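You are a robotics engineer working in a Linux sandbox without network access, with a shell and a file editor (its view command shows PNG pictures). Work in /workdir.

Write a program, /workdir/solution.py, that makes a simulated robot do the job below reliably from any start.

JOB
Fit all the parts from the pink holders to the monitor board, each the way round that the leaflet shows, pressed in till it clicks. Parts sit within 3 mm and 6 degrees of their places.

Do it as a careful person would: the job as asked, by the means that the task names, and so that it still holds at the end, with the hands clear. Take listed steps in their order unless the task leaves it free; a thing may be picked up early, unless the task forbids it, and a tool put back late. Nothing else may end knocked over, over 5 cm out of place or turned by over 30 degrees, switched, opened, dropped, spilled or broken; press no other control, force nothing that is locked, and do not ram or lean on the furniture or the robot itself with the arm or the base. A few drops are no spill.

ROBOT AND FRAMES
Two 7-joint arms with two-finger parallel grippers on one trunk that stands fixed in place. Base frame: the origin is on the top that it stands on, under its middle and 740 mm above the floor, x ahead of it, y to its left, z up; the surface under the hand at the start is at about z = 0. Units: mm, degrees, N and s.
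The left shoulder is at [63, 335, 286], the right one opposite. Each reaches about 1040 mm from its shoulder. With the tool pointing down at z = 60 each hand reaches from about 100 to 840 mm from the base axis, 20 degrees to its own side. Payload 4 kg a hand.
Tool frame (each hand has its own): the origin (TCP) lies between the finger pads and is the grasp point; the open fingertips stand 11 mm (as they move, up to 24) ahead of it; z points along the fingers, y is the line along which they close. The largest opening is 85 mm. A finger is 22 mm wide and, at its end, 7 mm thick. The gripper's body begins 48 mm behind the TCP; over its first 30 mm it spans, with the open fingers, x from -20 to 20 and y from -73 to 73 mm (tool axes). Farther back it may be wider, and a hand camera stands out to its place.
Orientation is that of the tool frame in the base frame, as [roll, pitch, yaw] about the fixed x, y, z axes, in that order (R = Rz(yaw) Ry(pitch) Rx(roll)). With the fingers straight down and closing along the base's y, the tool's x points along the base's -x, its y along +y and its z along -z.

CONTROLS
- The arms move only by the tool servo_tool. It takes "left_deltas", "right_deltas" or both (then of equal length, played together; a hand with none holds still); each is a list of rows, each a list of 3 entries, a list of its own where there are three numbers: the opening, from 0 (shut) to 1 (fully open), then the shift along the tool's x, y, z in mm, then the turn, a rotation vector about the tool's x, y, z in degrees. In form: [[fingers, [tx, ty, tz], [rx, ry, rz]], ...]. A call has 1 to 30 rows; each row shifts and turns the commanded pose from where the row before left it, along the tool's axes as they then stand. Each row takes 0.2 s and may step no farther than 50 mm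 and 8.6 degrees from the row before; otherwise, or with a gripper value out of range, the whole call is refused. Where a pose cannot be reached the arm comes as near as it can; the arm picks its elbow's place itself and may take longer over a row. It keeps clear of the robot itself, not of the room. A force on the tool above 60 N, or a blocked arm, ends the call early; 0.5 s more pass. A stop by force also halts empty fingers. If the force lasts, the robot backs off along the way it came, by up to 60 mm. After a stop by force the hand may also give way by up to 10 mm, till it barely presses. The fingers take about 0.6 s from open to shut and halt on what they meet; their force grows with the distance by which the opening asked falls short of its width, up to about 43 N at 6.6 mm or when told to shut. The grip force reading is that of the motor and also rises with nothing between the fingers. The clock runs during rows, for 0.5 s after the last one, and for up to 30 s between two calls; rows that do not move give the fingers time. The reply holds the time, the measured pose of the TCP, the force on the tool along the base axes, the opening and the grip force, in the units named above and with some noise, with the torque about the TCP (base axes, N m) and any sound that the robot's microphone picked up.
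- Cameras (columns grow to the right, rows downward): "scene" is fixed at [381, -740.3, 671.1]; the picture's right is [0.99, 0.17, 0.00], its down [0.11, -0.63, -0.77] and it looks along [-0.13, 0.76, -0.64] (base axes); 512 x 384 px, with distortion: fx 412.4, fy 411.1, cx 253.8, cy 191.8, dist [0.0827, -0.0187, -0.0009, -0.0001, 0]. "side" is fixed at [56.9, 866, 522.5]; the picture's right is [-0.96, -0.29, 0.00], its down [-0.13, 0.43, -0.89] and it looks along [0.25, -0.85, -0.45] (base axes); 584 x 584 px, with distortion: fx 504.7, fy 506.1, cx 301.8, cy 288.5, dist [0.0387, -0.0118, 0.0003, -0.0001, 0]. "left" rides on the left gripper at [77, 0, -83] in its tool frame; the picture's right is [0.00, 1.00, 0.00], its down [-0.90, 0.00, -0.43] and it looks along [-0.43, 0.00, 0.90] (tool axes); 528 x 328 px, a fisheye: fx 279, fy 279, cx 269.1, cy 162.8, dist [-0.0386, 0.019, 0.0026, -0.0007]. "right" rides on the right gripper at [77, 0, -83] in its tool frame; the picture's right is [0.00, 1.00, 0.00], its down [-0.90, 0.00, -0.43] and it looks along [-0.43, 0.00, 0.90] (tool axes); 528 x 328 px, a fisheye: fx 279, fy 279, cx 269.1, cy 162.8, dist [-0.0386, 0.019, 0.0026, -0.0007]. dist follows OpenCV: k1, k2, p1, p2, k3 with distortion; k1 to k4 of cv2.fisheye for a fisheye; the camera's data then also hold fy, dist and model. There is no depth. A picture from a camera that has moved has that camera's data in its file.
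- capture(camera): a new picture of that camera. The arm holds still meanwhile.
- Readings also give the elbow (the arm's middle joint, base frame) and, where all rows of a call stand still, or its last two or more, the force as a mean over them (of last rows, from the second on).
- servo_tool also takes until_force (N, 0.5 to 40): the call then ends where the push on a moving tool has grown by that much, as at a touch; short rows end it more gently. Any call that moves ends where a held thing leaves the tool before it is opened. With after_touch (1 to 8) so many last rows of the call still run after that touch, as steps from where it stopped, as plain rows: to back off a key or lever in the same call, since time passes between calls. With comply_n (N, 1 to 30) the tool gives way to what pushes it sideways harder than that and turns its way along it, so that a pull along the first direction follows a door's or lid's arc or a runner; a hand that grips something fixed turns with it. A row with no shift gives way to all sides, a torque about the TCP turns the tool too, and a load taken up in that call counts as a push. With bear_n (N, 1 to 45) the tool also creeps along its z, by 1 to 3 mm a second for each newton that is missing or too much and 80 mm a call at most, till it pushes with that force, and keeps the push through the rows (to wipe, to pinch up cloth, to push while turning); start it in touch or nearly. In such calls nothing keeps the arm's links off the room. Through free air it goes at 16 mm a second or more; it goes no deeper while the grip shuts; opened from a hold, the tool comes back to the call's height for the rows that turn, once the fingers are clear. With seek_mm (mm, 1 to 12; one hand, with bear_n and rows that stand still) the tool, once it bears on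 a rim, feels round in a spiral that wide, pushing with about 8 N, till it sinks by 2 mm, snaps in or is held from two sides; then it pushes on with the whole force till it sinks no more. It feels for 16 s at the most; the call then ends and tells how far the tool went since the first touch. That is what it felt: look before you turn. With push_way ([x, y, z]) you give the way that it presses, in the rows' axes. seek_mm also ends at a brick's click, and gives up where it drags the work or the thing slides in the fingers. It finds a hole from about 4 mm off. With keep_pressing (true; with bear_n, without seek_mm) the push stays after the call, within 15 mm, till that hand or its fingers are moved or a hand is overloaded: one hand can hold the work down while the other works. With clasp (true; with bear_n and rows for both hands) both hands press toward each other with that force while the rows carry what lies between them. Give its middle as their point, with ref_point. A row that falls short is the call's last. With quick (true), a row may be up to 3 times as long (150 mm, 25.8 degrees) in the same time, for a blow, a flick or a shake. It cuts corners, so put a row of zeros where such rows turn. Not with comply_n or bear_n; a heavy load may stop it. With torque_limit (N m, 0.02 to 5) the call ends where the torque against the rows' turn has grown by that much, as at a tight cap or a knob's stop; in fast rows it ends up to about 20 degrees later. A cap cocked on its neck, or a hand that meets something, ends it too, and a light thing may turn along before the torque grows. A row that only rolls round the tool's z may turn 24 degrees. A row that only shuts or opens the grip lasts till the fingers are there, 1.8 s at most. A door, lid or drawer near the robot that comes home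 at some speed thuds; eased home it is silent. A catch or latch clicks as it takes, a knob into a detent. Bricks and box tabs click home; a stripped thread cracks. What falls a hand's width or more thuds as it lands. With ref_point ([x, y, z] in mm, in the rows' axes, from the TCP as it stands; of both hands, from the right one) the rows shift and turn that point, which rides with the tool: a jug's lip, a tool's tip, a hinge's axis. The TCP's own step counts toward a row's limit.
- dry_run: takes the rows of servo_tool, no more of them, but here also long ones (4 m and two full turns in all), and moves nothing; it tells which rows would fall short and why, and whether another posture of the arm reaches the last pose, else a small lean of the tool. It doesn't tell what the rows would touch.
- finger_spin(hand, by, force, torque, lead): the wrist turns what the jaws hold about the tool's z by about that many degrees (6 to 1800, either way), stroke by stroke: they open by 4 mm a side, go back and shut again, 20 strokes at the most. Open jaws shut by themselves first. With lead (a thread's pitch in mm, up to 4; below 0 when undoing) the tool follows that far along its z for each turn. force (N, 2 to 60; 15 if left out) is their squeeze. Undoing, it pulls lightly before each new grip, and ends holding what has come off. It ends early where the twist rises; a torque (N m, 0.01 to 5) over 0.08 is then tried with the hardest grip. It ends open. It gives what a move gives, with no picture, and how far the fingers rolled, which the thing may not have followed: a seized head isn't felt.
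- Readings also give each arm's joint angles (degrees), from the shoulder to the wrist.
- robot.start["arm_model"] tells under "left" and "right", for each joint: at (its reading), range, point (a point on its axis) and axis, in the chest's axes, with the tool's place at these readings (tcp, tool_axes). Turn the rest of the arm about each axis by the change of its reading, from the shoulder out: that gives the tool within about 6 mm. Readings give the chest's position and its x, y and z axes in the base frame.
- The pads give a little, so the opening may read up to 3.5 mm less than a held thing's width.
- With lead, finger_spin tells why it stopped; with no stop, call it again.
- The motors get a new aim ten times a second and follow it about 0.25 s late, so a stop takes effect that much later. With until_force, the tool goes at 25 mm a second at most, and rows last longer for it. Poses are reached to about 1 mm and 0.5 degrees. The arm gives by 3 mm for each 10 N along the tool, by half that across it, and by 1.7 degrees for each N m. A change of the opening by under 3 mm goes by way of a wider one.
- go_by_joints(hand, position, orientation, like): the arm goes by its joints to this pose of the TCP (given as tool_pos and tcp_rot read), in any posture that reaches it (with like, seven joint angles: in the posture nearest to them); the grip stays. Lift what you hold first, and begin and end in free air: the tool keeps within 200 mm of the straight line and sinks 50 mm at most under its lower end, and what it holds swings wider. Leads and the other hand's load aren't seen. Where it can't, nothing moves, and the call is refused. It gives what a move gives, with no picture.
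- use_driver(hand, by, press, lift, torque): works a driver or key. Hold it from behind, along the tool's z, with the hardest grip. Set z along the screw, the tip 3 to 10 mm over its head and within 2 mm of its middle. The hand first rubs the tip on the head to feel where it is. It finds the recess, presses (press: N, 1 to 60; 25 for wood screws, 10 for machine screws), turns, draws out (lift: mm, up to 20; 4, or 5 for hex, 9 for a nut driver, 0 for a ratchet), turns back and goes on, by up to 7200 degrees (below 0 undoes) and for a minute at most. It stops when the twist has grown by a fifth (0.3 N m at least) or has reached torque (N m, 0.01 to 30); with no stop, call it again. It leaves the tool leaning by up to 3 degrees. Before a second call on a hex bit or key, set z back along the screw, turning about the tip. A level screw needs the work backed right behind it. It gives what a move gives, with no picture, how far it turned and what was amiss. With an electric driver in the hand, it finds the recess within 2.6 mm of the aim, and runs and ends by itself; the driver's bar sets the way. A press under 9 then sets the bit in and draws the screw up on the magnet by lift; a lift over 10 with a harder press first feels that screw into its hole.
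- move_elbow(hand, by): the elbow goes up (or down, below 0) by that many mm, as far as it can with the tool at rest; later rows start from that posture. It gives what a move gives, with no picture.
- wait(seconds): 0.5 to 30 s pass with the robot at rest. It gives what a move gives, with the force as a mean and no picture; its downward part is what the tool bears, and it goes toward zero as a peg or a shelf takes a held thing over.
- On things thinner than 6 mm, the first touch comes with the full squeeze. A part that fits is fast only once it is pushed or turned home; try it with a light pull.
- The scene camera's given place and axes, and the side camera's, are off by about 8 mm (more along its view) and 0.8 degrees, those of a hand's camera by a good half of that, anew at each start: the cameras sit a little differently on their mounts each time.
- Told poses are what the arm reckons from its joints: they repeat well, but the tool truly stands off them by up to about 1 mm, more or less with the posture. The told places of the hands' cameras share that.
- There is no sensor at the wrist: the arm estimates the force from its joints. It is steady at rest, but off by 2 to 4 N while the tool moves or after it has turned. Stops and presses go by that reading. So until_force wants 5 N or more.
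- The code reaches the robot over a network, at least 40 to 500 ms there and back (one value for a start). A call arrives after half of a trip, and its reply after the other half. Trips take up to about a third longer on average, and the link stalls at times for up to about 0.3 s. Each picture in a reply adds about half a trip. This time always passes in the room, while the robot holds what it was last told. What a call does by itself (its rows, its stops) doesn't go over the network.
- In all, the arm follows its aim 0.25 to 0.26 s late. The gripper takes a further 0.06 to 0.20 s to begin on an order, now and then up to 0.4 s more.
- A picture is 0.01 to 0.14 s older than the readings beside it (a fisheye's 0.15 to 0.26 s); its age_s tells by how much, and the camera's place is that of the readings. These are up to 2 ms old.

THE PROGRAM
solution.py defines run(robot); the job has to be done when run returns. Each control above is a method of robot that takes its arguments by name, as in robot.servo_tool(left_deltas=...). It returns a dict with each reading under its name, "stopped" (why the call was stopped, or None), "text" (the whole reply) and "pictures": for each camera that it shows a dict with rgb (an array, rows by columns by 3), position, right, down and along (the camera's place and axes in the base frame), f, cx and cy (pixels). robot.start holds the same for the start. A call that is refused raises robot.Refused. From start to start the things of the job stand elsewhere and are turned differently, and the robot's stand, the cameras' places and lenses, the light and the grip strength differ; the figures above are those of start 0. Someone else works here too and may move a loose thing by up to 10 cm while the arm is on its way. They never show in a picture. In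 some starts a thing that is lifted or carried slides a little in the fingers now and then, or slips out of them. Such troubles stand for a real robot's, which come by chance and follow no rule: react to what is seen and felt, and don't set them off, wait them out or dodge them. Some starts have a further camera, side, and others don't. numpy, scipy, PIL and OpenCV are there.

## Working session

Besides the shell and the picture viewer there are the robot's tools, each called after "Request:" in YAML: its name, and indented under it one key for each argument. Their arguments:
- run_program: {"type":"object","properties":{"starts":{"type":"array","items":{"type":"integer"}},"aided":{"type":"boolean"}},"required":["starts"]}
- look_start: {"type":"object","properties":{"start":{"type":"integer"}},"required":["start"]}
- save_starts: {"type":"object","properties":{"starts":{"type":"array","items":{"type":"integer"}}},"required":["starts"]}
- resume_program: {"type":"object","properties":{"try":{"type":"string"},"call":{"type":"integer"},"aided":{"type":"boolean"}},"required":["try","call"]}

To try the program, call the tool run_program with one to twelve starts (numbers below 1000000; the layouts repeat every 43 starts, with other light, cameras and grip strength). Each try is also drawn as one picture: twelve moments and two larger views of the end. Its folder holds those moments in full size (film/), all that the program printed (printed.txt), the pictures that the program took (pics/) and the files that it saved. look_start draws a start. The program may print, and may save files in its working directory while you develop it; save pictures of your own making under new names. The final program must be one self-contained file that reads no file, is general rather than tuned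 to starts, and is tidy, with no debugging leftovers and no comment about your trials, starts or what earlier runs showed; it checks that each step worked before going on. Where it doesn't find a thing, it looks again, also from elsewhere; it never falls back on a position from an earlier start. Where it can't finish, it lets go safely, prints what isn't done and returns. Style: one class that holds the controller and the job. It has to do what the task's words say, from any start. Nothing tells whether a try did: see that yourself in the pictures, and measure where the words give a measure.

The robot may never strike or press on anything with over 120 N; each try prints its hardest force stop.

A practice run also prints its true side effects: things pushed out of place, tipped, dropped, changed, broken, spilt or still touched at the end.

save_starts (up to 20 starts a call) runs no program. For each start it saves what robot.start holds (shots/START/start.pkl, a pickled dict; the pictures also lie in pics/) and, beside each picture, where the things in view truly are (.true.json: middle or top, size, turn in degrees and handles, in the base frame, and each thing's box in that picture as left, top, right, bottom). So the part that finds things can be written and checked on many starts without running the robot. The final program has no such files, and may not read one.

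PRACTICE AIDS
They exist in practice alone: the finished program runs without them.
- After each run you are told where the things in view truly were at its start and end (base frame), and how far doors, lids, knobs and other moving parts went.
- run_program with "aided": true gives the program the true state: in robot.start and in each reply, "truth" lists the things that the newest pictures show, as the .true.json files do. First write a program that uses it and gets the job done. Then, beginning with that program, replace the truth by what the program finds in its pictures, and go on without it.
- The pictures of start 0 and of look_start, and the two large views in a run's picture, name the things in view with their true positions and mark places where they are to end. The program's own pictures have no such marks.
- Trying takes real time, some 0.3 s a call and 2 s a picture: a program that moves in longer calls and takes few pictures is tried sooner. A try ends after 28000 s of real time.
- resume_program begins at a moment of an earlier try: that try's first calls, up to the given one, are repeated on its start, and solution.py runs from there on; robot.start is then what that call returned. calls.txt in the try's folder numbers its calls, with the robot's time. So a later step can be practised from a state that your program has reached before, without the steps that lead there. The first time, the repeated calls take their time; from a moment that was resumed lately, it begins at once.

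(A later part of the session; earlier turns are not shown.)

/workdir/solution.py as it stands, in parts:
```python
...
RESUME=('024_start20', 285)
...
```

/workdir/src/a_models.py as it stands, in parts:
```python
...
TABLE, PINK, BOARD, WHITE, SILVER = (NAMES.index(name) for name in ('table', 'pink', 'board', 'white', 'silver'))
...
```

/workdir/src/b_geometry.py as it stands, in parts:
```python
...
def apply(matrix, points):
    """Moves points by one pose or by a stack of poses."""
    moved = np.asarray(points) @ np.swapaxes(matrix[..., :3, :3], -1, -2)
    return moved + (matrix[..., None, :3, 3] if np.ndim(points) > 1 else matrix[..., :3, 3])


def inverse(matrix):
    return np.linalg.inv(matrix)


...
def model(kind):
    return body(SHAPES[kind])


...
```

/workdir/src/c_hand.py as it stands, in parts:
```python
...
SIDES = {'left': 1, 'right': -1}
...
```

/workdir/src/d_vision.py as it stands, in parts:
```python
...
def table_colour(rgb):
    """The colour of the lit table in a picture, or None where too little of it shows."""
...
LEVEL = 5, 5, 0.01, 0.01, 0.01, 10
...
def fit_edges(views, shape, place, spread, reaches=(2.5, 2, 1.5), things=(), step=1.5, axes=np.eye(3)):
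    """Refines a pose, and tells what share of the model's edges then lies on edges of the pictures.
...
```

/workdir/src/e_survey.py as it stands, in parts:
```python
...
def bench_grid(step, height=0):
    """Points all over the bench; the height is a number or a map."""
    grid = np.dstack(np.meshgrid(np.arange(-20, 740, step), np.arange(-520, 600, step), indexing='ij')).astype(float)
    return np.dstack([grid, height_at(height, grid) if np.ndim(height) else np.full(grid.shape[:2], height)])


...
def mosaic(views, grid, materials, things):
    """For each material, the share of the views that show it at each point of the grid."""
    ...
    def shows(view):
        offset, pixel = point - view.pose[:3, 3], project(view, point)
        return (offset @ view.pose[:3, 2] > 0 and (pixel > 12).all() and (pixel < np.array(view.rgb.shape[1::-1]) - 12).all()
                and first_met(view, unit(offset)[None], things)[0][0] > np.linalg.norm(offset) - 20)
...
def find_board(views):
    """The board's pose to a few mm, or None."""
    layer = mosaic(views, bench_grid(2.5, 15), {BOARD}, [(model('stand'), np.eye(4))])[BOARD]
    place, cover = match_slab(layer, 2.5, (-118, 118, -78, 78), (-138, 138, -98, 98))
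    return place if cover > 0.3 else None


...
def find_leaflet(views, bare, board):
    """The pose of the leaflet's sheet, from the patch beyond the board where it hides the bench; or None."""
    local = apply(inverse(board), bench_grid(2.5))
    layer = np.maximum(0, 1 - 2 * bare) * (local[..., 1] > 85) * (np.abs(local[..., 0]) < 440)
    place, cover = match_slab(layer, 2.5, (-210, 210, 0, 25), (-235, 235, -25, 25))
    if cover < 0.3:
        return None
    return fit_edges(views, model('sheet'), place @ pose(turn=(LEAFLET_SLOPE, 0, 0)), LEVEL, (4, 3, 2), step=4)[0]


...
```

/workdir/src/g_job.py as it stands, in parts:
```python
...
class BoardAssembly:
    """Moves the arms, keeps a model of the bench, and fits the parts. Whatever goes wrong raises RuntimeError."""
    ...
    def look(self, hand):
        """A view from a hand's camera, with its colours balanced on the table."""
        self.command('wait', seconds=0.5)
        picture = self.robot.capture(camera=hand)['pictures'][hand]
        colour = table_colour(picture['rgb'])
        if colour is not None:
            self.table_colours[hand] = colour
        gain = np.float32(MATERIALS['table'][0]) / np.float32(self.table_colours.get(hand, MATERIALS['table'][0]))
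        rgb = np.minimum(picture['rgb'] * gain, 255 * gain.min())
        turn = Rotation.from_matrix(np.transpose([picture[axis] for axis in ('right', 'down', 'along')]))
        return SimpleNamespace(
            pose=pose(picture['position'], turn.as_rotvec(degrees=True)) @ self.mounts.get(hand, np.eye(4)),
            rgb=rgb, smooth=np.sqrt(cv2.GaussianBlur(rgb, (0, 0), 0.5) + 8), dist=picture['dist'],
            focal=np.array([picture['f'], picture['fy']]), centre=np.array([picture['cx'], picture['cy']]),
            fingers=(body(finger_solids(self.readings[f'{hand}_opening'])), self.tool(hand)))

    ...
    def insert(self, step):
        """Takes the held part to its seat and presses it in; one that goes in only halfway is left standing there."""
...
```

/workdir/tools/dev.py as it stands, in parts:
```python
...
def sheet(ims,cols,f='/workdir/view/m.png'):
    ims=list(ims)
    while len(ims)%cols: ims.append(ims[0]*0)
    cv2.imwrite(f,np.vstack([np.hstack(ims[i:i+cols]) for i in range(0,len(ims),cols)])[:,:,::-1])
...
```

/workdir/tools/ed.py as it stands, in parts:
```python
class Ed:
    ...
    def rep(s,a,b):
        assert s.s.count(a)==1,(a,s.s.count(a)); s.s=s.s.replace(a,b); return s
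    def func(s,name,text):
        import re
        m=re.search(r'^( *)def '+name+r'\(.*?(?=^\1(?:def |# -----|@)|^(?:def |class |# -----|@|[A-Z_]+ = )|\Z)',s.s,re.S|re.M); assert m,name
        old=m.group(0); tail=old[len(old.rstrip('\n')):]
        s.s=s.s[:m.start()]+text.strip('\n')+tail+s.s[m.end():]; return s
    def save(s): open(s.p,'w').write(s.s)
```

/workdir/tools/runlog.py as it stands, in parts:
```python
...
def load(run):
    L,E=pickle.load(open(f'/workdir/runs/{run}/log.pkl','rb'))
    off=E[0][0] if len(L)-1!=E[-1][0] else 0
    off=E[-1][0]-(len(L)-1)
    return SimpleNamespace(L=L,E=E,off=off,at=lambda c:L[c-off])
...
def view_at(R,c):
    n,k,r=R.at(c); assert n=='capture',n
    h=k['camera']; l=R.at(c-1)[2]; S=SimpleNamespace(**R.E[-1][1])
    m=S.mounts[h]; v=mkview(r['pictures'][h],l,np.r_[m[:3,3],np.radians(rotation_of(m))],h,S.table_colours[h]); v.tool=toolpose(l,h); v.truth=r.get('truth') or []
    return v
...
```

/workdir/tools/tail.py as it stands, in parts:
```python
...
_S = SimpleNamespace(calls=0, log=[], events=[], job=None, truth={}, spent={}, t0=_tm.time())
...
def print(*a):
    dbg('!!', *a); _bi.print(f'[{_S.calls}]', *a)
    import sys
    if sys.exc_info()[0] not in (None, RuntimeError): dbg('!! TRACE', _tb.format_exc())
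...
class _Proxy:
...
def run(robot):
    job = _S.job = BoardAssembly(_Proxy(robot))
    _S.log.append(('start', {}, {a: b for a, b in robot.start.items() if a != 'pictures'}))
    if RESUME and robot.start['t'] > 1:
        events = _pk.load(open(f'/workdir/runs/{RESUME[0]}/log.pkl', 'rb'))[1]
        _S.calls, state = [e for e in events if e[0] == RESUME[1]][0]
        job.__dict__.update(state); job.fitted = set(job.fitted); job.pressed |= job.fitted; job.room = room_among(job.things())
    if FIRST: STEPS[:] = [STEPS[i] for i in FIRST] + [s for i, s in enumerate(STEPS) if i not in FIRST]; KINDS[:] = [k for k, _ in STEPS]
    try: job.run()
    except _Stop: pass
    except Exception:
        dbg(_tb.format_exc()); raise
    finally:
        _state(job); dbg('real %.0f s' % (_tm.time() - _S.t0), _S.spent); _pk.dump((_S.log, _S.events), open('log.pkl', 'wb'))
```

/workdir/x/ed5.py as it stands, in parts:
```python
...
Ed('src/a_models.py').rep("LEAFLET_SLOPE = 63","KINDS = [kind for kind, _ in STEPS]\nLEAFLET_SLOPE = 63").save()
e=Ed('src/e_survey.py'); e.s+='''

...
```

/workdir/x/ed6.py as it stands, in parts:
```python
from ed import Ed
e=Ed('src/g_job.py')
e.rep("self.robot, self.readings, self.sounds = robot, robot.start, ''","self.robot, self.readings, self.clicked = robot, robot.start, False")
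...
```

```bash
cd /workdir; cat > x/s31.py <<'E'
from runlog import *
R=load('025_start31')
caps=[c for c in range(R.off+1,R.off+len(R.L)) if R.at(c)[0]=='capture']
print(caps[:30])
ims=[]
for c in caps[:10]:
    n,k,r=R.at(c); p=r['pictures'][k['camera']]; print(c,k,p['position'],table_colour(p['rgb']))
    ims.append(cv2.resize(p['rgb'],None,fx=.75,fy=.75))
sheet(ims,3)
E
tools/py x/s31.py; sed -n 1,129p src/a_models.py
```

```text
[6, 9, 13, 16, 19, 24, 27, 31, 34, 37, 40, 43, 46, 49, 55, 58, 61, 64, 67, 70, 73, 76, 79, 83, 86, 89, 92, 95, 100, 103]
6 {'camera': 'left'} [230.4 505.9 343.1] None
9 {'camera': 'left'} [439.7 495.8 388.1] None
13 {'camera': 'left'} [380.  336.3 323.8] None
16 {'camera': 'left'} [220.3 276.1 323.3] None
19 {'camera': 'left'} [330.8 146.3 323.1] None
24 {'camera': 'right'} [ 230.  -445.9  343.5] [133.05 151.   156.85]
27 {'camera': 'right'} [ 439.3 -436.6  388. ] [131.   149.   154.79]
31 {'camera': 'right'} [ 379.2 -277.2  323.1] [124.63 142.   147.61]
34 {'camera': 'right'} [ 219.1 -216.8  322.9] [136.06 155.   161.16]
37 {'camera': 'right'} [329.2 -86.5 323.3] [127.23 145.   150.61]
"""Fits the fourteen parts to the monitor board, in the leaflet's order and the way round it shows.

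The hand cameras are calibrated on the board's sockets. Each part is found by its colours, its pose is
fitted with a solid model, and one grip is planned that suits both where it lies and where it goes.
Lengths are in mm and angles in degrees; a pose is a 4 x 4 matrix.
"""
import heapq
import itertools
import math
from functools import lru_cache
from types import SimpleNamespace

import cv2
import numpy as np
from scipy import ndimage
from scipy.optimize import least_squares
from scipy.spatial import ConvexHull
from scipy.spatial.transform import Rotation

# Material: colour in full light, darkest shade as a share of it, gloss.
MATERIALS = {
    'table': ((140, 172, 190), 0.35, 0),
    'pink': ((208, 170, 184), 0.3, 0),
    'board': ((36, 66, 46), 0.3, 14),
    'grey': ((150, 160, 168), 0.15, 0),
    'white': ((216, 228, 226), 0.4, 8),
    'silver': ((205, 224, 233), 0.35, 8),
    'black': ((42, 46, 50), 0.15, 10),
    'red': ((195, 45, 42), 0.35, 18),
    'yellow': ((230, 200, 24), 0.35, 15),
    'orange': ((223, 122, 50), 0.35, 12),
    'green': ((62, 162, 86), 0.3, 12),
    'teal': ((16, 72, 54), 0.3, 15),
    'blue': ((42, 95, 210), 0.35, 15),
    'purple': ((72, 38, 120), 0.35, 15),
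    'copper': ((225, 135, 80), 0.3, 25),
    'gold': ((215, 190, 95), 0.4, 25),
}
NAMES = list(MATERIALS)
TABLE, PINK, BOARD, WHITE, SILVER = (NAMES.index(name) for name in ('table', 'pink', 'board', 'white', 'silver'))


def box(material, x, y, width, depth, bottom, top):
    return material, (x - width / 2, y - depth / 2, bottom), (x + width / 2, y + depth / 2, top), False


def disc(material, x, y, radius, bottom, top):
    return material, (x - radius, y - radius, bottom), (x + radius, y + radius, top), True


def headers(*pins):
    """The black pin blocks under a module, each given by its middle and its length."""
    return [solid for x, length in pins
            for solid in (box('black', x, 0, length, 5, 0, 7), box('black', x, 0, length + 3, 8, 7, 9))]


def fuse(colour):
    return [box(colour, 0, 0, 18.5, 4, 7, 19), box('silver', -4.7, 0, 5.4, 0.8, 0, 7), box('silver', 4.7, 0, 5.4, 0.8, 0, 7)]


def plug(colour, poles):
    places = (np.arange(poles) - (poles - 1) / 2) * 5
    return ([box(colour, 0, 0, poles * 5 + 2.8, 12, 7.4, 22.3), box(colour, 0, 0, poles * 5 - 1.5, 6, 0, 7.4)]
            + [disc('silver', x, 0, 1.7, 22.3, 22.5) for x in places]
            + [box('black', x, y, 2.8, 0.1, 9.7, 13.5) for x in places for y in (-6.05, 6.05)])


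# A part's origin lies between the tips of its pins; seated, its axes are the board's.
SHAPES = {
    'card': [box('white', 0, 0, 33.6, 7.6, 27.6, 36.3), box('board', 0, 0, 33, 1.6, 7.2, 27.6),
             box('red', -11.1, 0, 7.7, 7.4, 36.3, 36.5), box('gold', -6, 0, 15, 1.4, 0, 7.2),
             box('gold', 10.5, 0, 7, 1.4, 0, 7.2)],
    'display': [box('teal', 0, 0, 79.6, 35.6, 9.1, 10.7), box('black', 0, -1.4, 70.6, 24.6, 10.7, 18.6),
                box('blue', 0, -1.4, 64.2, 16.2, 18.6, 18.7), box('yellow', 30, 14.6, 9.8, 5.1, 10.7, 15.6),
                *headers((-26.5, 13), (29, 8))],
    'controller': [box('purple', 0, 0, 51.7, 27.5, 9, 10.6), box('silver', -20, 8.4, 10.5, 7.7, 10.6, 17.6),
                   box('black', 0, 0, 8.4, 7.8, 10.6, 12), box('white', 19.7, -9, 5, 5.4, 10.6, 14.2),
                   *headers((-12.5, 13), (15, 8))],
    'knob': [disc('silver', 0, 0, 9.8, 0, 16.4), disc('black', 0, 0, 3.2, -0.1, 0)],
    'buzzer': [disc('black', 0, 0, 11.2, 7.4, 20.5), disc('white', 0, 0, 5.3, 20.5, 20.6),
               disc('black', 0, 0, 1.4, 20.6, 20.7),
               box('silver', -6.4, 0, 1.9, 1.9, 0, 7.4), box('silver', 6.4, 0, 1.9, 1.9, 0, 7.4)],
    'clock': [box('red', 0, 0, 33.5, 37.5, 9, 10.7), disc('black', 0, 7.8, 10.5, 10.7, 14.3),
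              disc('silver', 0, 7.8, 9.9, 14.3, 16.2), box('black', 0, -11, 9.6, 7.4, 10.7, 12),
              *headers((-7, 10), (10, 5))],
    'relay': [box('blue', 0, 0, 22.5, 15.1, 7.6, 32.4), box('white', -8.1, 0, 4.4, 13.4, 32.4, 32.6),
              box('copper', -6.1, 0, 1.3, 6.3, 0, 7.6), box('copper', 4.9, 0, 6.2, 1.3, 0, 7.6)],
    'red fuse': fuse('red'),
    'yellow fuse': fuse('yellow'),
    'orange plug': plug('orange', 2),
    'green plug': plug('green', 4),
    'board': [box('grey', 0, 0, 244, 164, 0, 4), box('board', 0, 0, 230, 150, 14, 15.6),
              box('silver', 6, 44, 14, 14, 15.6, 24.6), disc('silver', 6, 44, 3, 24.6, 37)]
    + [box(*socket, 15.6, 24.6) for socket in (
        ('grey', -60.3, 44, 71, 10), ('grey', 46, 44, 21.1, 8), ('grey', 89.2, 42, 29.7, 10),
        ('grey', -72.25, -4, 43, 10), ('grey', 4.25, 6, 32.4, 6.5), ('grey', 4.25, -22, 32.4, 6.5),
        ('grey', 4.25, -50, 32.4, 6.5), ('grey', 54.7, 0, 19.6, 11.1), ('grey', 54.7, -42, 19.6, 11.1),
        ('red', 93, 0, 21, 7.45), ('yellow', 93, -42, 21, 7.45), ('green', -88, -50, 23.7, 11.4),
        ('orange', -48, -50, 13.6, 11.4))],
    'wide holder': [box('pink', 0, 0, 152, 256, 0, 5)] + [box('pink', *socket, 5, 14) for socket in (
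        (0, 95, 75, 14), (-24, 30, 46, 14), (50, 30, 17, 15), (-40, -30, 36, 10), (40, -30, 23, 15),
        (-38, -94, 24, 11), (40, -94, 24, 11))],
    'short holder': [box('pink', 0, 0, 152, 256, 0, 5)] + [box('pink', *socket, 5, 14) for socket in (
        (-40, 90, 33, 14), (40, 90, 36, 10), (-40, 28, 23, 15), (40, 28, 36, 10), (-40, -30, 24, 11),
        (40, -30, 27, 15))],
    'sheet': [box('white', 0, 148.5, 420, 297, -1, 0)],
    # The rest is room to keep out of, margins included.
    'unseen': [box('white', 970, 0, 1000, 2000, 0, 280), box('white', 0, 0, 2000, 2000, 0, 150)],
    'leaflet': [box('white', 0, 146, 436, 322, -200, 7)],
    'stand': [disc('grey', 0, 0, 68, 0, 115), disc('grey', -15, 0, 50, 0, 300), disc('grey', -15, 0, 40, 0, 2000),
              disc('grey', 60, 332, 55, 0, 400), disc('grey', 60, -332, 55, 0, 400)],
    'bench': [box('white', 0, 440, 2000, 110, 0, 2000), box('white', 720, 120, 560, 540, 0, 52),
              box('white', 750, 275, 500, 220, 0, 275)],
}
# The leaflet's order, with each part's seat in the board's frame.
STEPS = [('card', (4.3, 6, 17.6)), ('card', (4.3, -22, 17.6)), ('card', (4.3, -50, 17.6)),
         ('display', (-60, 44, 17.6)), ('controller', (-72, -4, 17.6)),
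         ('clock', (89, 42, 17.6)), ('buzzer', (46, 44, 17.6)), ('knob', (6, 44, 25.4)),
         ('relay', (54, 0, 17.6)), ('relay', (54, -42, 17.6)),
         ('red fuse', (93, 0, 17.6)), ('yellow fuse', (93, -42, 17.6)),
         ('orange plug', (-48, -50, 17.6)), ('green plug', (-88, -50, 17.6))]
KINDS = [kind for kind, _ in STEPS]
LEAFLET_SLOPE = 63
ROUND = 'knob', 'buzzer'
EITHER_WAY = 'buzzer', 'red fuse', 'yellow fuse', 'orange plug', 'green plug'
FLAT = 'display', 'controller', 'clock'
TOP_HEAVY = 'card', 'red fuse', 'yellow fuse'
PIN_LENGTH = 7
SOCKET_TOPS = np.float32([14, 24.6])
```

View /workdir/view/m.png

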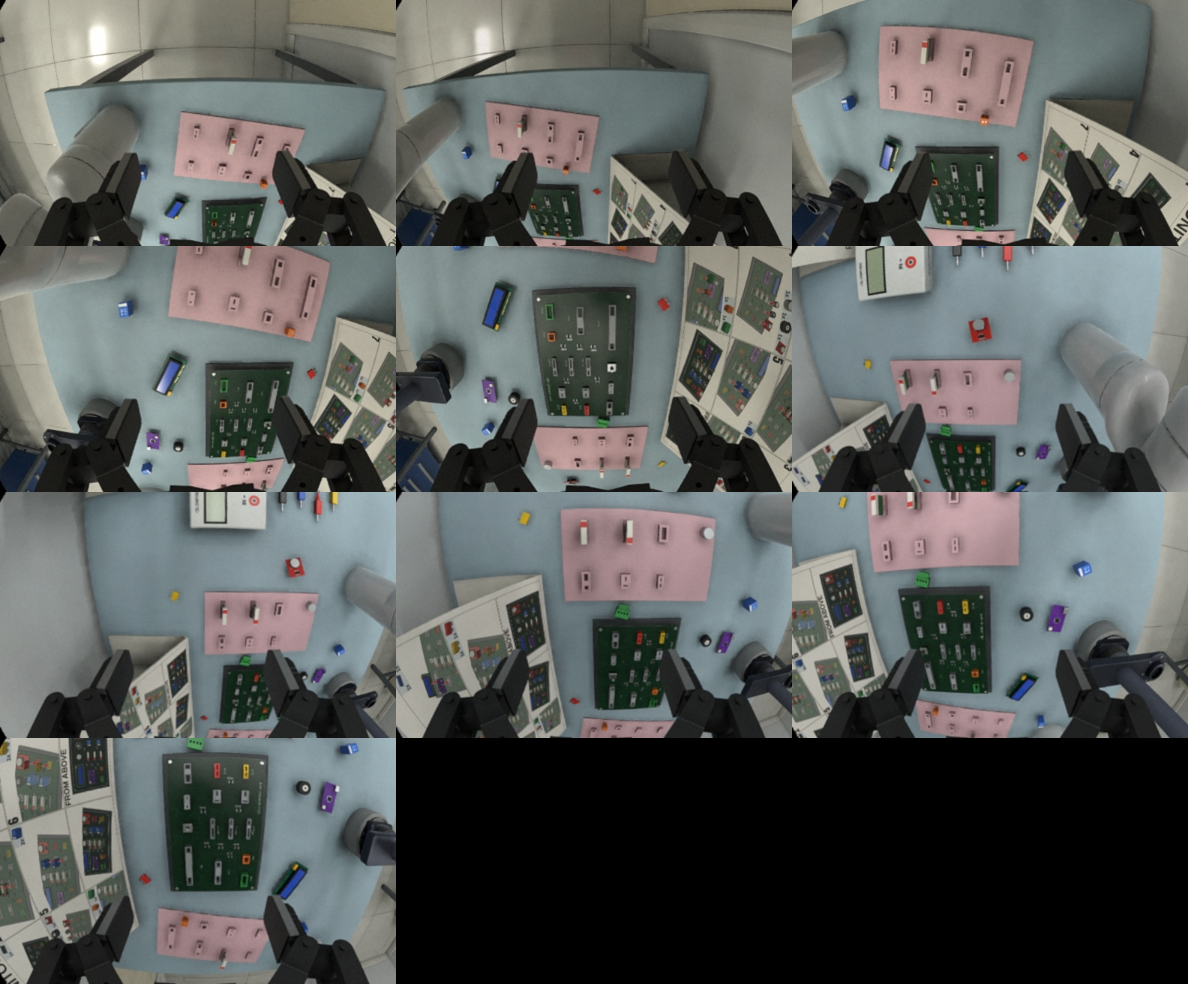

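```bash
cd /workdir; ls shots | wc -l; cat > x/cast.py <<'E'
from runlog import *
import os
def hist(rgb):
    p=cv2.blur(rgb.astype(np.float32),(3,3))[::3,::3].reshape(-1,3)+1
    p=p[(p[:,1]>55)&(p.max(1)<250)]
    a,b=np.log(p[:,0]/p[:,1]),np.log(p[:,2]/p[:,1])
    H=np.histogram2d(a,b,bins=(100,100),range=((-.5,.5),(-.5,.5)))[0]
    return ndimage.gaussian_filter(H,1)
out=[]
for s in sorted(map(int,os.listdir('shots'))):
    st=pickle.load(open(f'shots/{s}/start.pkl','rb'))
    for h in SIDES:
        rgb=st['pictures'][h]['rgb']; H=hist(rgb)
        pk=np.argwhere((H==ndimage.maximum_filter(H,7))&(H>25))
        pk=sorted(pk,key=lambda p:p[0])
        t=table_colour(rgb)
        print(s,h[0],None if t is None else np.log([t[0]/t[1],t[2]/t[1]]).round(2),None if t is None else int(t[1]),[((p*.01-.495).round(2).tolist(),int(H[tuple(p)])) for p in pk][:4])
E
tools/py x/cast.py
```

```text
45
0 l [-0.13  0.04] 95 [([-0.14, 0.05], 251), ([-0.02, -0.02], 321), ([0.02, -0.06], 414), ([0.05, -0.14], 298)]
0 r [-0.09  0.04] 140 [([-0.08, 0.05], 492), ([0.06, -0.05], 257), ([0.08, -0.14], 44), ([0.24, 0.04], 130)]
1 l [-0.2   0.09] 129 [([-0.22, 0.1], 205), ([-0.08, 0.01], 429), ([-0.04, -0.08], 374), ([0.12, 0.08], 99)]
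1 r [-0.17  0.08] 167 [([-0.16, -0.08], 34), ([-0.16, 0.08], 354), ([-0.14, -0.02], 33), ([-0.08, 0.04], 137)]
2 l [-0.19  0.09] 114 [([-0.21, 0.1], 292), ([-0.1, 0.05], 314), ([-0.06, -0.01], 393), ([-0.04, -0.08], 226)]
2 r [-0.17  0.08] 127 [([-0.16, 0.08], 449), ([-0.15, -0.09], 41), ([-0.06, 0.03], 190), ([-0.02, -0.02], 520)]
3 l [-0.14  0.06] 138 [([-0.14, 0.06], 244), ([0.01, -0.04], 478), ([0.04, -0.12], 456), ([0.2, 0.05], 87)]
3 r [-0.13  0.04] 159 [([-0.12, 0.04], 467), ([-0.03, -0.02], 84), ([0.01, -0.06], 179), ([0.04, -0.14], 41)]
4 l [-0.18  0.08] 111 [([-0.18, 0.08], 299), ([-0.15, -0.08], 25), ([-0.06, 0.03], 178), ([-0.02, -0.02], 481)]
4 r [-0.17  0.07] 155 [([-0.16, 0.07], 540), ([-0.15, -0.1], 27), ([-0.06, 0.02], 149), ([-0.02, -0.03], 307)]
5 l [-0.17  0.07] 117 [([-0.16, 0.08], 274), ([-0.04, 0.02], 236), ([-0.02, -0.03], 442), ([0.01, -0.12], 254)]
5 r [-0.19  0.1 ] 126 [([-0.2, 0.1], 433), ([-0.18, -0.05], 25), ([-0.09, 0.06], 166), ([-0.04, 0.01], 371)]
6 l [-0.13  0.06] 114 [([-0.14, 0.07], 266), ([-0.02, 0.01], 182), ([0.02, -0.04], 368), ([0.05, -0.12], 245)]
6 r [-0.15  0.09] 129 [([-0.14, 0.08], 449), ([-0.12, -0.08], 40), ([0.01, -0.02], 533), ([0.03, -0.09], 25)]
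7 l [-0.13  0.05] 133 [([-0.14, 0.06], 368), ([-0.1, -0.1], 28), ([0.01, -0.04], 448), ([0.04, -0.12], 255)]
7 r [-0.14  0.06] 115 [([-0.14, 0.06], 384), ([-0.12, -0.12], 34), ([-0.03, 0.01], 114), ([0.01, -0.04], 310)]
8 l [-0.1   0.05] 136 [([-0.09, 0.05], 227), ([0.04, -0.05], 454), ([0.07, -0.14], 383), ([0.21, 0.04], 111)]
8 r [-0.11  0.05] 162 [([-0.12, 0.06], 540), ([0.03, -0.04], 184), ([0.05, -0.12], 55), ([0.21, 0.04], 281)]
9 l [-0.13  0.04] 134 [([-0.12, 0.04], 355), ([0.02, -0.08], 427), ([0.05, -0.14], 359), ([0.21, 0.03], 88)]
9 r [-0.16  0.07] 126 [([-0.16, 0.07], 526), ([-0.14, -0.09], 26), ([-0.02, -0.02], 204), ([0.01, -0.12], 58)]
10 l [-0.18  0.06] 129 [([-0.18, 0.06], 401), ([-0.08, 0.01], 129), ([-0.03, -0.04], 308), ([-0.01, -0.12], 207)]
10 r [-0.14  0.03] 152 [([-0.14, 0.04], 492), ([-0.12, -0.14], 25), ([-0.01, -0.06], 248), ([0.03, -0.14], 49)]
11 l [-0.18  0.09] 108 [([-0.18, 0.08], 255), ([-0.03, -0.02], 412), ([-0.01, -0.09], 353), ([0.17, 0.08], 108)]
11 r [-0.21  0.11] 151 [([-0.21, 0.12], 373), ([-0.2, -0.04], 35), ([-0.12, 0.07], 122), ([-0.08, 0.02], 364)]
12 l [-0.14  0.06] 126 [([-0.14, 0.06], 426), ([-0.12, -0.12], 52), ([-0.1, -0.06], 31), ([0.01, -0.04], 499)]
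12 r [-0.15  0.07] 150 [([-0.15, 0.08], 461), ([-0.04, 0.02], 255), ([-0.01, -0.02], 341), ([0.18, 0.07], 78)]
13 l [-0.15  0.05] 153 [([-0.15, 0.05], 269), ([-0.04, -0.01], 162), ([-0.02, -0.05], 341), ([0.02, -0.12], 215)]
13 r [-0.17  0.08] 161 [([-0.18, -0.08], 51), ([-0.18, 0.08], 479), ([-0.03, -0.02], 560), ([0.15, 0.07], 98)]
14 l [-0.14  0.07] 127 [([-0.14, 0.07], 317), ([0.01, -0.04], 464), ([0.04, -0.12], 467), ([0.2, 0.06], 66)]
14 r [-0.16  0.08] 163 [([-0.16, 0.08], 498), ([-0.15, -0.08], 30), ([-0.02, -0.02], 209), ([0.01, -0.09], 52)]
15 l [-0.17  0.13] 113 [([-0.18, 0.12], 282), ([-0.06, 0.08], 198), ([-0.02, 0.03], 457), ([-0.01, -0.05], 319)]
15 r [-0.15  0.08] 117 [([-0.15, 0.08], 505), ([-0.14, -0.09], 26), ([-0.01, -0.02], 291), ([0.02, -0.1], 68)]
16 l [-0.19  0.09] 138 [([-0.2, 0.09], 390), ([-0.08, 0.04], 217), ([-0.04, -0.02], 414), ([-0.02, -0.08], 331)]
16 r [-0.14  0.07] 158 [([-0.14, 0.07], 505), ([0.01, -0.02], 238), ([0.03, -0.1], 38), ([0.19, 0.06], 245)]
17 l [-0.14  0.09] 117 [([-0.14, 0.09], 254), ([-0.02, 0.04], 318), ([0.01, -0.02], 461), ([0.04, -0.08], 334)]
17 r [-0.16  0.09] 136 [([-0.16, 0.09], 555), ([-0.14, -0.08], 34), ([-0.02, -0.02], 239), ([0.02, -0.08], 49)]
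18 l [-0.13  0.03] 115 [([-0.12, 0.03], 363), ([-0.02, -0.03], 329), ([0.03, -0.08], 384), ([0.06, -0.15], 337)]
18 r None None [([-0.06, -0.02], 527), ([0.08, -0.1], 203), ([0.1, -0.2], 35), ([0.26, -0.02], 196)]
19 l [-0.18  0.11] 129 [([-0.18, 0.1], 241), ([-0.08, 0.06], 192), ([-0.04, 0.01], 471), ([-0.02, -0.08], 365)]
19 r [-0.2   0.11] 143 [([-0.2, 0.1], 373), ([-0.2, -0.05], 27), ([-0.1, 0.07], 82), ([-0.05, 0.02], 225)]
20 l [-0.15  0.03] 101 [([-0.15, 0.03], 200), ([-0.03, -0.03], 216), ([-0.01, -0.08], 347), ([0.03, -0.15], 258)]
20 r [-0.15  0.03] 146 [([-0.14, 0.03], 363), ([-0.12, -0.14], 27), ([-0.1, -0.08], 32), ([-0.01, -0.08], 296)]
21 l [-0.15  0.1 ] 131 [([-0.15, 0.1], 300), ([-0.04, 0.05], 163), ([-0.01, -0.01], 451), ([0.02, -0.08], 186)]
21 r [-0.12  0.08] 164 [([-0.12, 0.08], 427), ([-0.1, -0.08], 43), ([-0.02, 0.03], 127), ([0.03, -0.02], 373)]
22 l [-0.19  0.08] 129 [([-0.2, 0.08], 297), ([-0.08, 0.03], 310), ([-0.04, -0.02], 421), ([-0.02, -0.09], 413)]
22 r [-0.16  0.06] 154 [([-0.15, 0.06], 541), ([-0.02, -0.03], 246), ([0.01, -0.12], 45), ([0.17, 0.05], 281)]
23 l [-0.11  0.02] 129 [([-0.12, 0.02], 255), ([0.04, -0.08], 458), ([0.07, -0.16], 462), ([0.22, 0.01], 62)]
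23 r None None [([-0.08, -0.02], 424), ([-0.05, -0.18], 29), ([0.06, -0.1], 277), ([0.09, -0.2], 30)]
24 l [-0.11  0.05] 143 [([-0.12, 0.05], 254), ([0.03, -0.05], 408), ([0.06, -0.12], 251), ([0.22, 0.04], 108)]
24 r [-0.14  0.05] 160 [([-0.14, 0.05], 634), ([-0.12, -0.12], 29), ([-0.01, -0.05], 221), ([0.03, -0.14], 67)]
25 l [-0.11  0.04] 172 [([-0.12, 0.05], 340), ([0.01, -0.02], 348), ([0.03, -0.06], 337), ([0.06, -0.14], 303)]
25 r [-0.1   0.05] 140 [([-0.1, 0.05], 495), ([-0.08, -0.12], 75), ([0.04, -0.04], 419), ([0.22, 0.04], 158)]
26 l [-0.17  0.06] 138 [([-0.18, 0.07], 398), ([-0.06, 0.01], 481), ([-0.03, -0.04], 334), ([-0.01, -0.12], 372)]
26 r [-0.11  0.04] 146 [([-0.12, 0.04], 400), ([-0.1, -0.14], 72), ([0.03, -0.06], 410), ([0.21, 0.03], 171)]
27 l [-0.14  0.05] 125 [([-0.14, 0.06], 271), ([0.01, -0.05], 395), ([0.04, -0.12], 215), ([0.2, 0.05], 106)]
27 r [-0.13  0.05] 138 [([-0.14, 0.06], 513), ([-0.12, -0.12], 30), ([0.01, -0.04], 357), ([0.2, 0.04], 163)]
28 l [-0.11  0.06] 135 [([-0.1, 0.07], 182), ([-0.01, 0.02], 213), ([0.05, -0.04], 227), ([0.06, -0.1], 420)]
28 r [-0.14  0.06] 177 [([-0.14, -0.1], 35), ([-0.14, 0.07], 456), ([-0.1, -0.04], 33), ([-0.04, 0.02], 150)]
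29 l [-0.17  0.07] 129 [([-0.18, 0.08], 246), ([-0.06, 0.02], 290), ([-0.02, -0.03], 396), ([-0.01, -0.1], 290)]
29 r [-0.09  0.03] 146 [([-0.08, 0.03], 558), ([-0.06, -0.14], 31), ([0.07, -0.08], 249), ([0.08, -0.15], 63)]
30 l [-0.14  0.07] 114 [([-0.14, 0.07], 190), ([0.02, -0.09], 454), ([0.02, -0.04], 277), ([0.21, 0.07], 59)]
30 r [-0.17  0.07] 157 [([-0.16, 0.07], 460), ([-0.15, -0.09], 29), ([-0.02, -0.03], 248), ([-0.01, -0.12], 85)]
31 l None None [([-0.12, -0.01], 326), ([-0.1, -0.18], 45), ([0.03, -0.09], 355), ([0.05, -0.18], 91)]
31 r [-0.13  0.04] 141 [([-0.14, 0.04], 405), ([-0.02, -0.02], 391), ([0.01, -0.05], 400), ([0.19, 0.03], 89)]
32 l [-0.14  0.06] 126 [([-0.14, 0.06], 397), ([-0.12, -0.1], 31), ([0.01, -0.03], 382), ([0.03, -0.12], 201)]
32 r [-0.13  0.05] 134 [([-0.14, 0.06], 526), ([0.02, -0.04], 336), ([0.21, 0.04], 136)]
33 l [-0.15  0.02] 124 [([-0.15, 0.02], 338), ([-0.12, -0.14], 25), ([-0.04, -0.03], 142), ([-0.01, -0.08], 346)]
33 r [-0.11  0.02] 161 [([-0.12, 0.02], 501), ([-0.02, -0.03], 111), ([0.03, -0.08], 265), ([0.21, 0.01], 221)]
34 l [-0.19  0.13] 141 [([-0.2, 0.12], 314), ([-0.08, 0.08], 192), ([-0.04, 0.03], 445), ([-0.02, -0.04], 265)]
34 r [-0.18  0.12] 145 [([-0.18, 0.12], 408), ([-0.18, -0.03], 42), ([-0.08, 0.08], 112), ([-0.03, 0.03], 308)]
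35 l [-0.1   0.04] 130 [([-0.09, 0.05], 294), ([0.03, -0.02], 331), ([0.06, -0.06], 430), ([0.08, -0.14], 309)]
35 r [-0.1   0.04] 166 [([-0.1, 0.04], 476), ([-0.09, -0.14], 43), ([-0.06, -0.08], 31), ([0.04, -0.05], 289)]
36 l [-0.13  0.04] 127 [([-0.14, 0.05], 315), ([-0.02, -0.02], 180), ([0.02, -0.06], 402), ([0.04, -0.14], 239)]
36 r [-0.17  0.12] 166 [([-0.18, 0.12], 521), ([-0.16, -0.04], 33), ([-0.08, 0.07], 157), ([-0.03, 0.03], 313)]
37 l [-0.23  0.1 ] 121 [([-0.24, 0.1], 380), ([-0.14, 0.06], 216), ([-0.09, 0.01], 382), ([-0.08, -0.08], 234)]
37 r [-0.17  0.07] 120 [([-0.16, 0.07], 533), ([-0.14, -0.1], 27), ([-0.06, 0.02], 157), ([-0.02, -0.03], 377)]
38 l [-0.17  0.05] 131 [([-0.16, 0.06], 292), ([-0.05, -0.01], 207), ([-0.02, -0.05], 423), ([0.01, -0.14], 314)]
38 r [-0.13  0.04] 164 [([-0.12, 0.04], 524), ([-0.12, -0.12], 43), ([0.01, -0.05], 336), ([0.19, 0.03], 221)]
39 l [-0.17  0.07] 112 [([-0.16, 0.08], 361), ([-0.05, 0.02], 305), ([-0.02, -0.03], 369), ([0.01, -0.1], 321)]
39 r [-0.15  0.06] 148 [([-0.14, 0.07], 502), ([-0.01, -0.03], 366), ([0.18, 0.05], 109)]
40 l [-0.16  0.04] 139 [([-0.15, 0.05], 306), ([-0.04, -0.02], 235), ([-0.02, -0.06], 381), ([0.02, -0.14], 260)]
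40 r [-0.14  0.05] 166 [([-0.14, 0.06], 463), ([-0.14, -0.12], 41), ([-0.01, -0.03], 359), ([0.18, 0.05], 192)]
41 l [-0.16  0.05] 107 [([-0.15, 0.05], 293), ([-0.04, -0.02], 283), ([-0.01, -0.06], 427), ([0.02, -0.14], 337)]
41 r [-0.11  0.03] 137 [([-0.1, 0.04], 437), ([-0.08, -0.14], 32), ([0.04, -0.06], 336), ([0.07, -0.15], 84)]
42 l [-0.13  0.07] 113 [([-0.14, 0.07], 417), ([-0.02, 0.02], 250), ([0.02, -0.03], 392), ([0.05, -0.12], 272)]
42 r [-0.14  0.04] 141 [([-0.14, 0.05], 602), ([0.01, -0.05], 251), ([0.04, -0.14], 25), ([0.2, 0.03], 176)]
43 l None None [([-0.12, -0.02], 325), ([-0.01, -0.08], 158), ([0.03, -0.14], 309), ([0.06, -0.2], 301)]
43 r [-0.16  0.03] 145 [([-0.16, 0.03], 469), ([-0.15, -0.14], 49), ([-0.02, -0.08], 363), ([0.16, 0.02], 217)]
44 l [-0.15  0.09] 131 [([-0.14, 0.08], 204), ([-0.02, -0.01], 439), ([0.02, -0.08], 358), ([0.18, 0.08], 106)]
44 r [-0.17  0.09] 180 [([-0.16, -0.06], 33), ([-0.16, 0.08], 420), ([-0.15, -0.02], 28), ([-0.03, -0.01], 325)]
```

```bash
cd /workdir; cat > x/cast2.py <<'E'
from runlog import *
import os
def tints(rgb):
    pixels = cv2.blur(np.float32(rgb), (3, 3))[::3, ::3].reshape(-1, 3) + 1
    pixels = pixels[(pixels[:, 1] > 55) & (pixels.max(1) < 250)]
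    return np.log(pixels[:, ::2] / pixels[:, 1:2]), pixels[:, 1]
def table_tint(rgb):
    tint = tints(rgb)[0]
    counts = ndimage.gaussian_filter(np.histogram2d(*tint.T, 80, [(-0.4, 0.4)] * 2)[0], 1)
    peaks = np.argwhere((counts == ndimage.maximum_filter(counts, 7)) & (counts > 0.15 * counts.max())) * 0.01 - 0.395
    peak = peaks[np.argmax(peaks @ (-1, 1))]
    return np.median(tint[np.abs(tint - peak).max(1) < 0.035], 0)
for run in sorted(os.listdir('runs')):
    if run[:3] not in('024','025'): continue
    s=int(run.split('start')[1]); st=pickle.load(open(f'shots/{s}/start.pkl','rb')); R=load(run)
    for h in SIDES:
        t0=table_tint(st['pictures'][h]['rgb']); rows=[]; few=0
        for n,k,r in R.L:
            if n=='capture' and k['camera']==h:
                rgb=r['pictures'][h]['rgb']; t,l=tints(rgb); m=np.abs(t-t0).max(1)<0.04; old=table_colour(rgb)
                if m.sum()<500: few+=1; continue
                rows.append([*(np.median(t[m],0)-t0)*100,np.percentile(l[m],70),np.nan if old is None else old[1]/np.percentile(l[m],70)*100,*(np.full(2,np.nan) if old is None else (np.log(old[::2]/old[1])-t0)*100)])
        rows=np.array(rows); print(run,h[0],t0,len(rows),few,'mean',np.nanmean(rows,0).round(1),'sd',np.nanstd(rows,0).round(1),rows[:,2].min().round(),rows[:,2].max().round())
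E
tools/py x/cast2.py 2>&1 | grep -v Warn
```

```text
  rows=np.array(rows); print(run,h[0],t0,len(rows),few,'mean',np.nanmean(rows,0).round(1),'sd',np.nanstd(rows,0).round(1),rows[:,2].min().round(),rows[:,2].max().round())
  var = nanvar(a, axis=axis, dtype=dtype, out=out, ddof=ddof,
024_start16 l [-0.19  0.09] 59 0 mean [  0.7  -0.5 167.6  99.1   0.9  -0.6] sd [ 0.5  0.2 18.2  1.2  0.5  0.2] 128.0 213.0
024_start16 r [-0.14  0.07] 80 0 mean [ -0.5   0.1 146.1 100.   -0.4   0.1] sd [ 0.3  0.2 10.2  0.2  0.3  0.2] 123.0 177.0
024_start20 l [-0.15  0.02] 19 0 mean [  0.8   0.  125.1 100.2   1.2   0.7] sd [ 0.3  0.1 10.   0.6  0.3  0.1] 108.0 139.0
024_start20 r [-0.15  0.03] 76 0 mean [ -0.   -0.1 145.  100.1   0.2   0.3] sd [ 0.3  0.1 11.   0.8  0.3  0.1] 111.0 171.0
024_start27 l [-0.14  0.05] 60 0 mean [  0.2  -0.2 138.  100.    0.3  -0.2] sd [0.3 0.1 9.8 0.3 0.3 0.1] 116.0 156.0
024_start27 r [-0.14  0.05] 82 0 mean [ -0.2  -0.1 134.1 100.1  -0.2  -0.1] sd [0.3 0.1 9.7 0.2 0.3 0.1] 110.0 156.0
024_start42 l [-0.13  0.07] 63 0 mean [  0.4   0.  142.3 100.    0.4   0. ] sd [ 0.4  0.1 13.7  0.3  0.4  0.1] 106.0 169.0
024_start42 r [-0.14  0.04] 73 0 mean [ -0.   -0.  131.6 100.2  -0.   -0. ] sd [0.2 0.1 9.7 0.3 0.2 0.1] 108.0 155.0
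025_start12 l [-0.14  0.06] 59 0 mean [ -0.1  -0.2 135.7 100.   -0.1  -0.2] sd [ 0.3  0.1 12.2  0.2  0.3  0.1] 102.0 167.0
025_start12 r [-0.16  0.07] 56 0 mean [  0.   -0.1 134.7  99.8   0.1  -0.1] sd [ 0.3  0.1 10.3  0.3  0.3  0.1] 102.0 157.0
025_start14 l [-0.14  0.07] 80 0 mean [  0.8  -0.1 144.6 100.    0.9  -0.1] sd [ 0.5  0.1 11.4  0.2  0.5  0.1] 120.0 173.0
025_start14 r [-0.16  0.08] 83 0 mean [  0.   -0.1 160.7  99.7   0.1  -0.1] sd [ 0.3  0.1 12.4  0.4  0.3  0.1] 132.0 189.0
025_start25 l [-0.11  0.04] 68 0 mean [  0.2   0.  186.7 100.2   0.2   0. ] sd [ 0.4  0.2 14.9  0.4  0.4  0.2] 152.0 221.0
025_start25 r [-0.1   0.05] 78 0 mean [  0.1  -0.1 136.8  99.9   0.1  -0. ] sd [0.3 0.1 9.8 0.4 0.3 0.2] 105.0 163.0
025_start31 l [-0.12 -0.01] 88 0 mean [  0.4  -0.  144.4   nan   nan   nan] sd [ 0.4  0.1 10.5  nan  nan  nan] 122.0 171.0
025_start31 r [-0.13  0.04] 94 0 mean [  0.2   0.  146.4 100.1   0.2   0. ] sd [0.2 0.1 8.1 0.2 0.2 0.1] 127.0 168.0
025_start34 l [-0.19  0.13] 77 0 mean [  0.8  -0.5 156.8  98.7   1.2  -0.7] sd [ 0.6  0.3 16.1  1.3  0.8  0.4] 126.0 186.0
025_start34 r [-0.18  0.12] 80 0 mean [ -0.2   0.  147.2  98.8  -0.   -0.1] sd [0.3 0.3 9.6 1.1 0.4 0.2] 122.0 169.0
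025_start35 l [-0.09  0.05] 95 0 mean [  1.1  -0.1 151.7  94.6   0.4  -0.2] sd [ 0.4  0.1 12.8  4.8  0.3  0.2] 122.0 184.0
025_start35 r [-0.1   0.04] 74 0 mean [ -0.1  -0.1 162.7 100.2  -0.1  -0.1] sd [ 0.2  0.1 11.2  0.2  0.2  0.1] 137.0 192.0
025_start38 l [-0.17  0.05] 77 0 mean [  0.9   0.1 152.4  99.9   0.9   0. ] sd [ 0.3  0.1 10.1  0.2  0.3  0.1] 127.0 183.0
025_start38 r [-0.13  0.04] 52 0 mean [ -0.1  -0.1 156.3 100.2  -0.1  -0.1] sd [ 0.2  0.1 10.8  0.2  0.2  0.1] 130.0 175.0
025_start40 l [-0.16  0.04] 21 0 mean [  1.   -0.1 155.5 100.    1.   -0. ] sd [0.4 0.1 9.6 0.2 0.4 0.1] 137.0 174.0
025_start40 r [-0.14  0.05] 71 0 mean [ -0.3  -0.  153.8 100.   -0.3  -0. ] sd [ 0.3  0.1 10.5  0.2  0.3  0.1] 128.0 174.0
```

```bash
cd /workdir; cat tools/ed.py; python3 - <<'E'
import sys; sys.path.insert(0,'tools')
from ed import Ed
Ed('src/d_vision.py').func('table_colour','''def tints(rgb):
    """The logs of red and of blue over green, and the brightness, of a picture's well-lit pixels."""
    pixels = cv2.blur(np.float32(rgb), (3, 3))[::3, ::3].reshape(-1, 3) + 1
    pixels = pixels[(pixels[:, 1] > 55) & (pixels.max(1) < 250)]
    return np.log(pixels[:, ::2] / pixels[:, 1:2]), pixels[:, 1]


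def table_tint(rgb):
    """The table's tint in a wide view: the bluest of the common pale ones."""
    counts = ndimage.gaussian_filter(np.histogram2d(*tints(rgb)[0].T, 80, [(-0.4, 0.4)] * 2)[0], 1)
    peaks = np.argwhere((counts == ndimage.maximum_filter(counts, 7)) & (counts > 0.15 * counts.max()))
    return peaks[np.argmax(peaks @ (-1, 1))] * 0.01 - 0.395


def table_colour(rgb, tint):
    """The colour of the lit table in a picture, or None where too little of it shows."""
    own, brightness = tints(rgb)
    chosen = np.abs(own - tint).max(1) < 0.04
    if chosen.sum() < 500:
        return None
    return np.exp(np.insert(np.median(own[chosen], 0), 1, 0)) * np.percentile(brightness[chosen], 70)
''').save()
Ed('src/g_job.py').rep("colour = table_colour(picture['rgb'])","colour = table_colour(picture['rgb'], table_tint(self.robot.start['pictures'][hand]['rgb']))").save()
E
grep -n "table_colour" -r tools/*.py src/*.py | grep -v "^tools/t_"
```

```text
class Ed:
    def __init__(s,name): s.p='/workdir/'+name; s.s=open(s.p).read()
    def rep(s,a,b):
        assert s.s.count(a)==1,(a,s.s.count(a)); s.s=s.s.replace(a,b); return s
    def func(s,name,text):
        import re
        m=re.search(r'^( *)def '+name+r'\(.*?(?=^\1(?:def |# -----|@)|^(?:def |class |# -----|@|[A-Z_]+ = )|\Z)',s.s,re.S|re.M); assert m,name
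        old=m.group(0); tail=old[len(old.rstrip('\n')):]
        s.s=s.s[:m.start()]+text.strip('\n')+tail+s.s[m.end():]; return s
    def save(s): open(s.p,'w').write(s.s)
tools/dev.py:11:    t=table_colour(pic['rgb'])
tools/runlog.py:13:    m=S.mounts[h]; v=mkview(r['pictures'][h],l,np.r_[m[:3,3],np.radians(rotation_of(m))],h,S.table_colours[h]); v.tool=toolpose(l,h); v.truth=r.get('truth') or []
tools/tail.py:70:_KEEP = 'pressed openings parked mounts table_colours board bench leaflet held holders loose fitted surveys doubtful'.split()
src/d_vision.py:80:def table_colour(rgb, tint):
src/g_job.py:22:        self.mounts, self.table_colours = {}, {}
src/g_job.py:161:        colour = table_colour(picture['rgb'], table_tint(self.robot.start['pictures'][hand]['rgb']))
src/g_job.py:163:            self.table_colours[hand] = colour
src/g_job.py:164:        gain = np.float32(MATERIALS['table'][0]) / np.float32(self.table_colours.get(hand, MATERIALS['table'][0]))
```

```bash
cd /workdir; python3 - <<'E'
import sys; sys.path.insert(0,'tools')
from ed import Ed
Ed('src/g_job.py').rep("table_tint(self.robot.start['pictures'][hand]['rgb']))","self.tints[hand])").rep(
"        self.mounts, self.table_colours = {}, {}\n","        self.tints = {hand: table_tint(robot.start['pictures'][hand]['rgb']) for hand in SIDES}\n        self.mounts, self.table_colours = {}, {}\n").save()
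Ed('tools/dev.py').rep("t=table_colour(pic['rgb'])","t=table_colour(pic['rgb'],table_tint(pic['rgb']) if tc is None else np.log(np.array(tc)[::2]/tc[1]))").save()
Ed('tools/tail.py').rep("    job = _S.job = BoardAssembly(_Proxy(robot))\n","""    proxy = _Proxy(robot)
    if RESUME and robot.start['t'] > 1:
        proxy.start = dict(robot.start, pictures=_pk.load(open(f'/workdir/shots/{int(RESUME[0].split("start")[1])}/start.pkl', 'rb'))['pictures'])
    job = _S.job = BoardAssembly(proxy)
""").save()
Ed('src/e_survey.py').rep("(local[..., 1] > 85) * (np.abs(local[..., 0]) < 440)","(np.abs(local[..., :2] - (0, 185)) < (440, 100)).all(2)").save()
E
cat > x/s31b.py <<'E'
from runlog import *
import os
for run in sorted(os.listdir('runs')):
    if run[:3] not in('024','025'): continue
    s=int(run.split('start')[1]); st=pickle.load(open(f'shots/{s}/start.pkl','rb')); R=load(run)
    S=SimpleNamespace(**R.E[-1][1])
    for h in SIDES: R.E[-1][1]['table_colours'][h]=table_colour(st['pictures'][h]['rgb'],table_tint(st['pictures'][h]['rgb']))
    caps=[c for c in range(R.off+1,R.off+len(R.L)) if R.at(c)[0]=='capture'][:10]
    for h in SIDES: R.E[-1][1]['mounts'][h]=np.eye(4)
    views=[view_at(R,c) for c in caps]
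    bare, board = mosaic(views, bench_grid(2.5), set(), [])[TABLE], find_board(views)
    lf=find_leaflet(views,bare,board)
    print(run,board[:2,3],apply(inverse(board),lf[:3,3]),S.leaflet[:2,3],lf[:2,3],fit_edges(views, model('sheet'), lf, LEVEL, (2,), step=4)[1], flush=True)
E
tools/py x/s31b.py
```

```text
024_start16 [352.5  52.5] [ -6.03 173.14   0.  ] [521.71  55.75] [525.64  58.53] 0.332821308398653
024_start20 [307.5   0. ] [  1.73 167.22   0.  ] [472.96   4.44] [474.72  -1.73] 0.44955013199436133
024_start27 [355.  55.] [ -3.15 169.91   0.  ] [522.78  56.57] [524.91  58.15] 0.509746147978363
024_start42 [350.  60.] [ -0.99 167.84   0.  ] [522.23  55.91] [517.81  56.59] 0.5688484107960308
025_start12 [307.5   0. ] [  1.58 168.59   0.01] [472.48   6.07] [476.09  -1.58] 0.5081990885821025
025_start14 [357.5  55. ] [ 49.16 157.71   0.  ] [510.56   5.23] [515.21   5.84] 0.5595595666574443
025_start25 [310.    7.5] [  3.49 169.17   0.01] [472.19   4.39] [479.17   4.01] 0.38534344382050845
025_start31 [307.5  10. ] [ -4.43 160.82  -0.  ] [ 689.25 -245.3 ] [468.32  14.43] 0.5751008193985458
025_start34 [307.5 102.5] [ 14.45 163.73   0.  ] [466.63  91.44] [471.23  88.05] 0.3877072321860885
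025_start35 [310.    7.5] [-15.36 150.56   0.  ] [457.82  22.33] [460.56  22.86] 0.4789521820219266
025_start38 [352.5  52.5] [  0.04 169.58   0.  ] [522.27  55.25] [522.08  52.46] 0.5199978450487382
025_start40 [312.5   5. ] [  2.26 163.69   0.  ] [472.35   6.18] [476.19   2.74] 0.323607446723647
```

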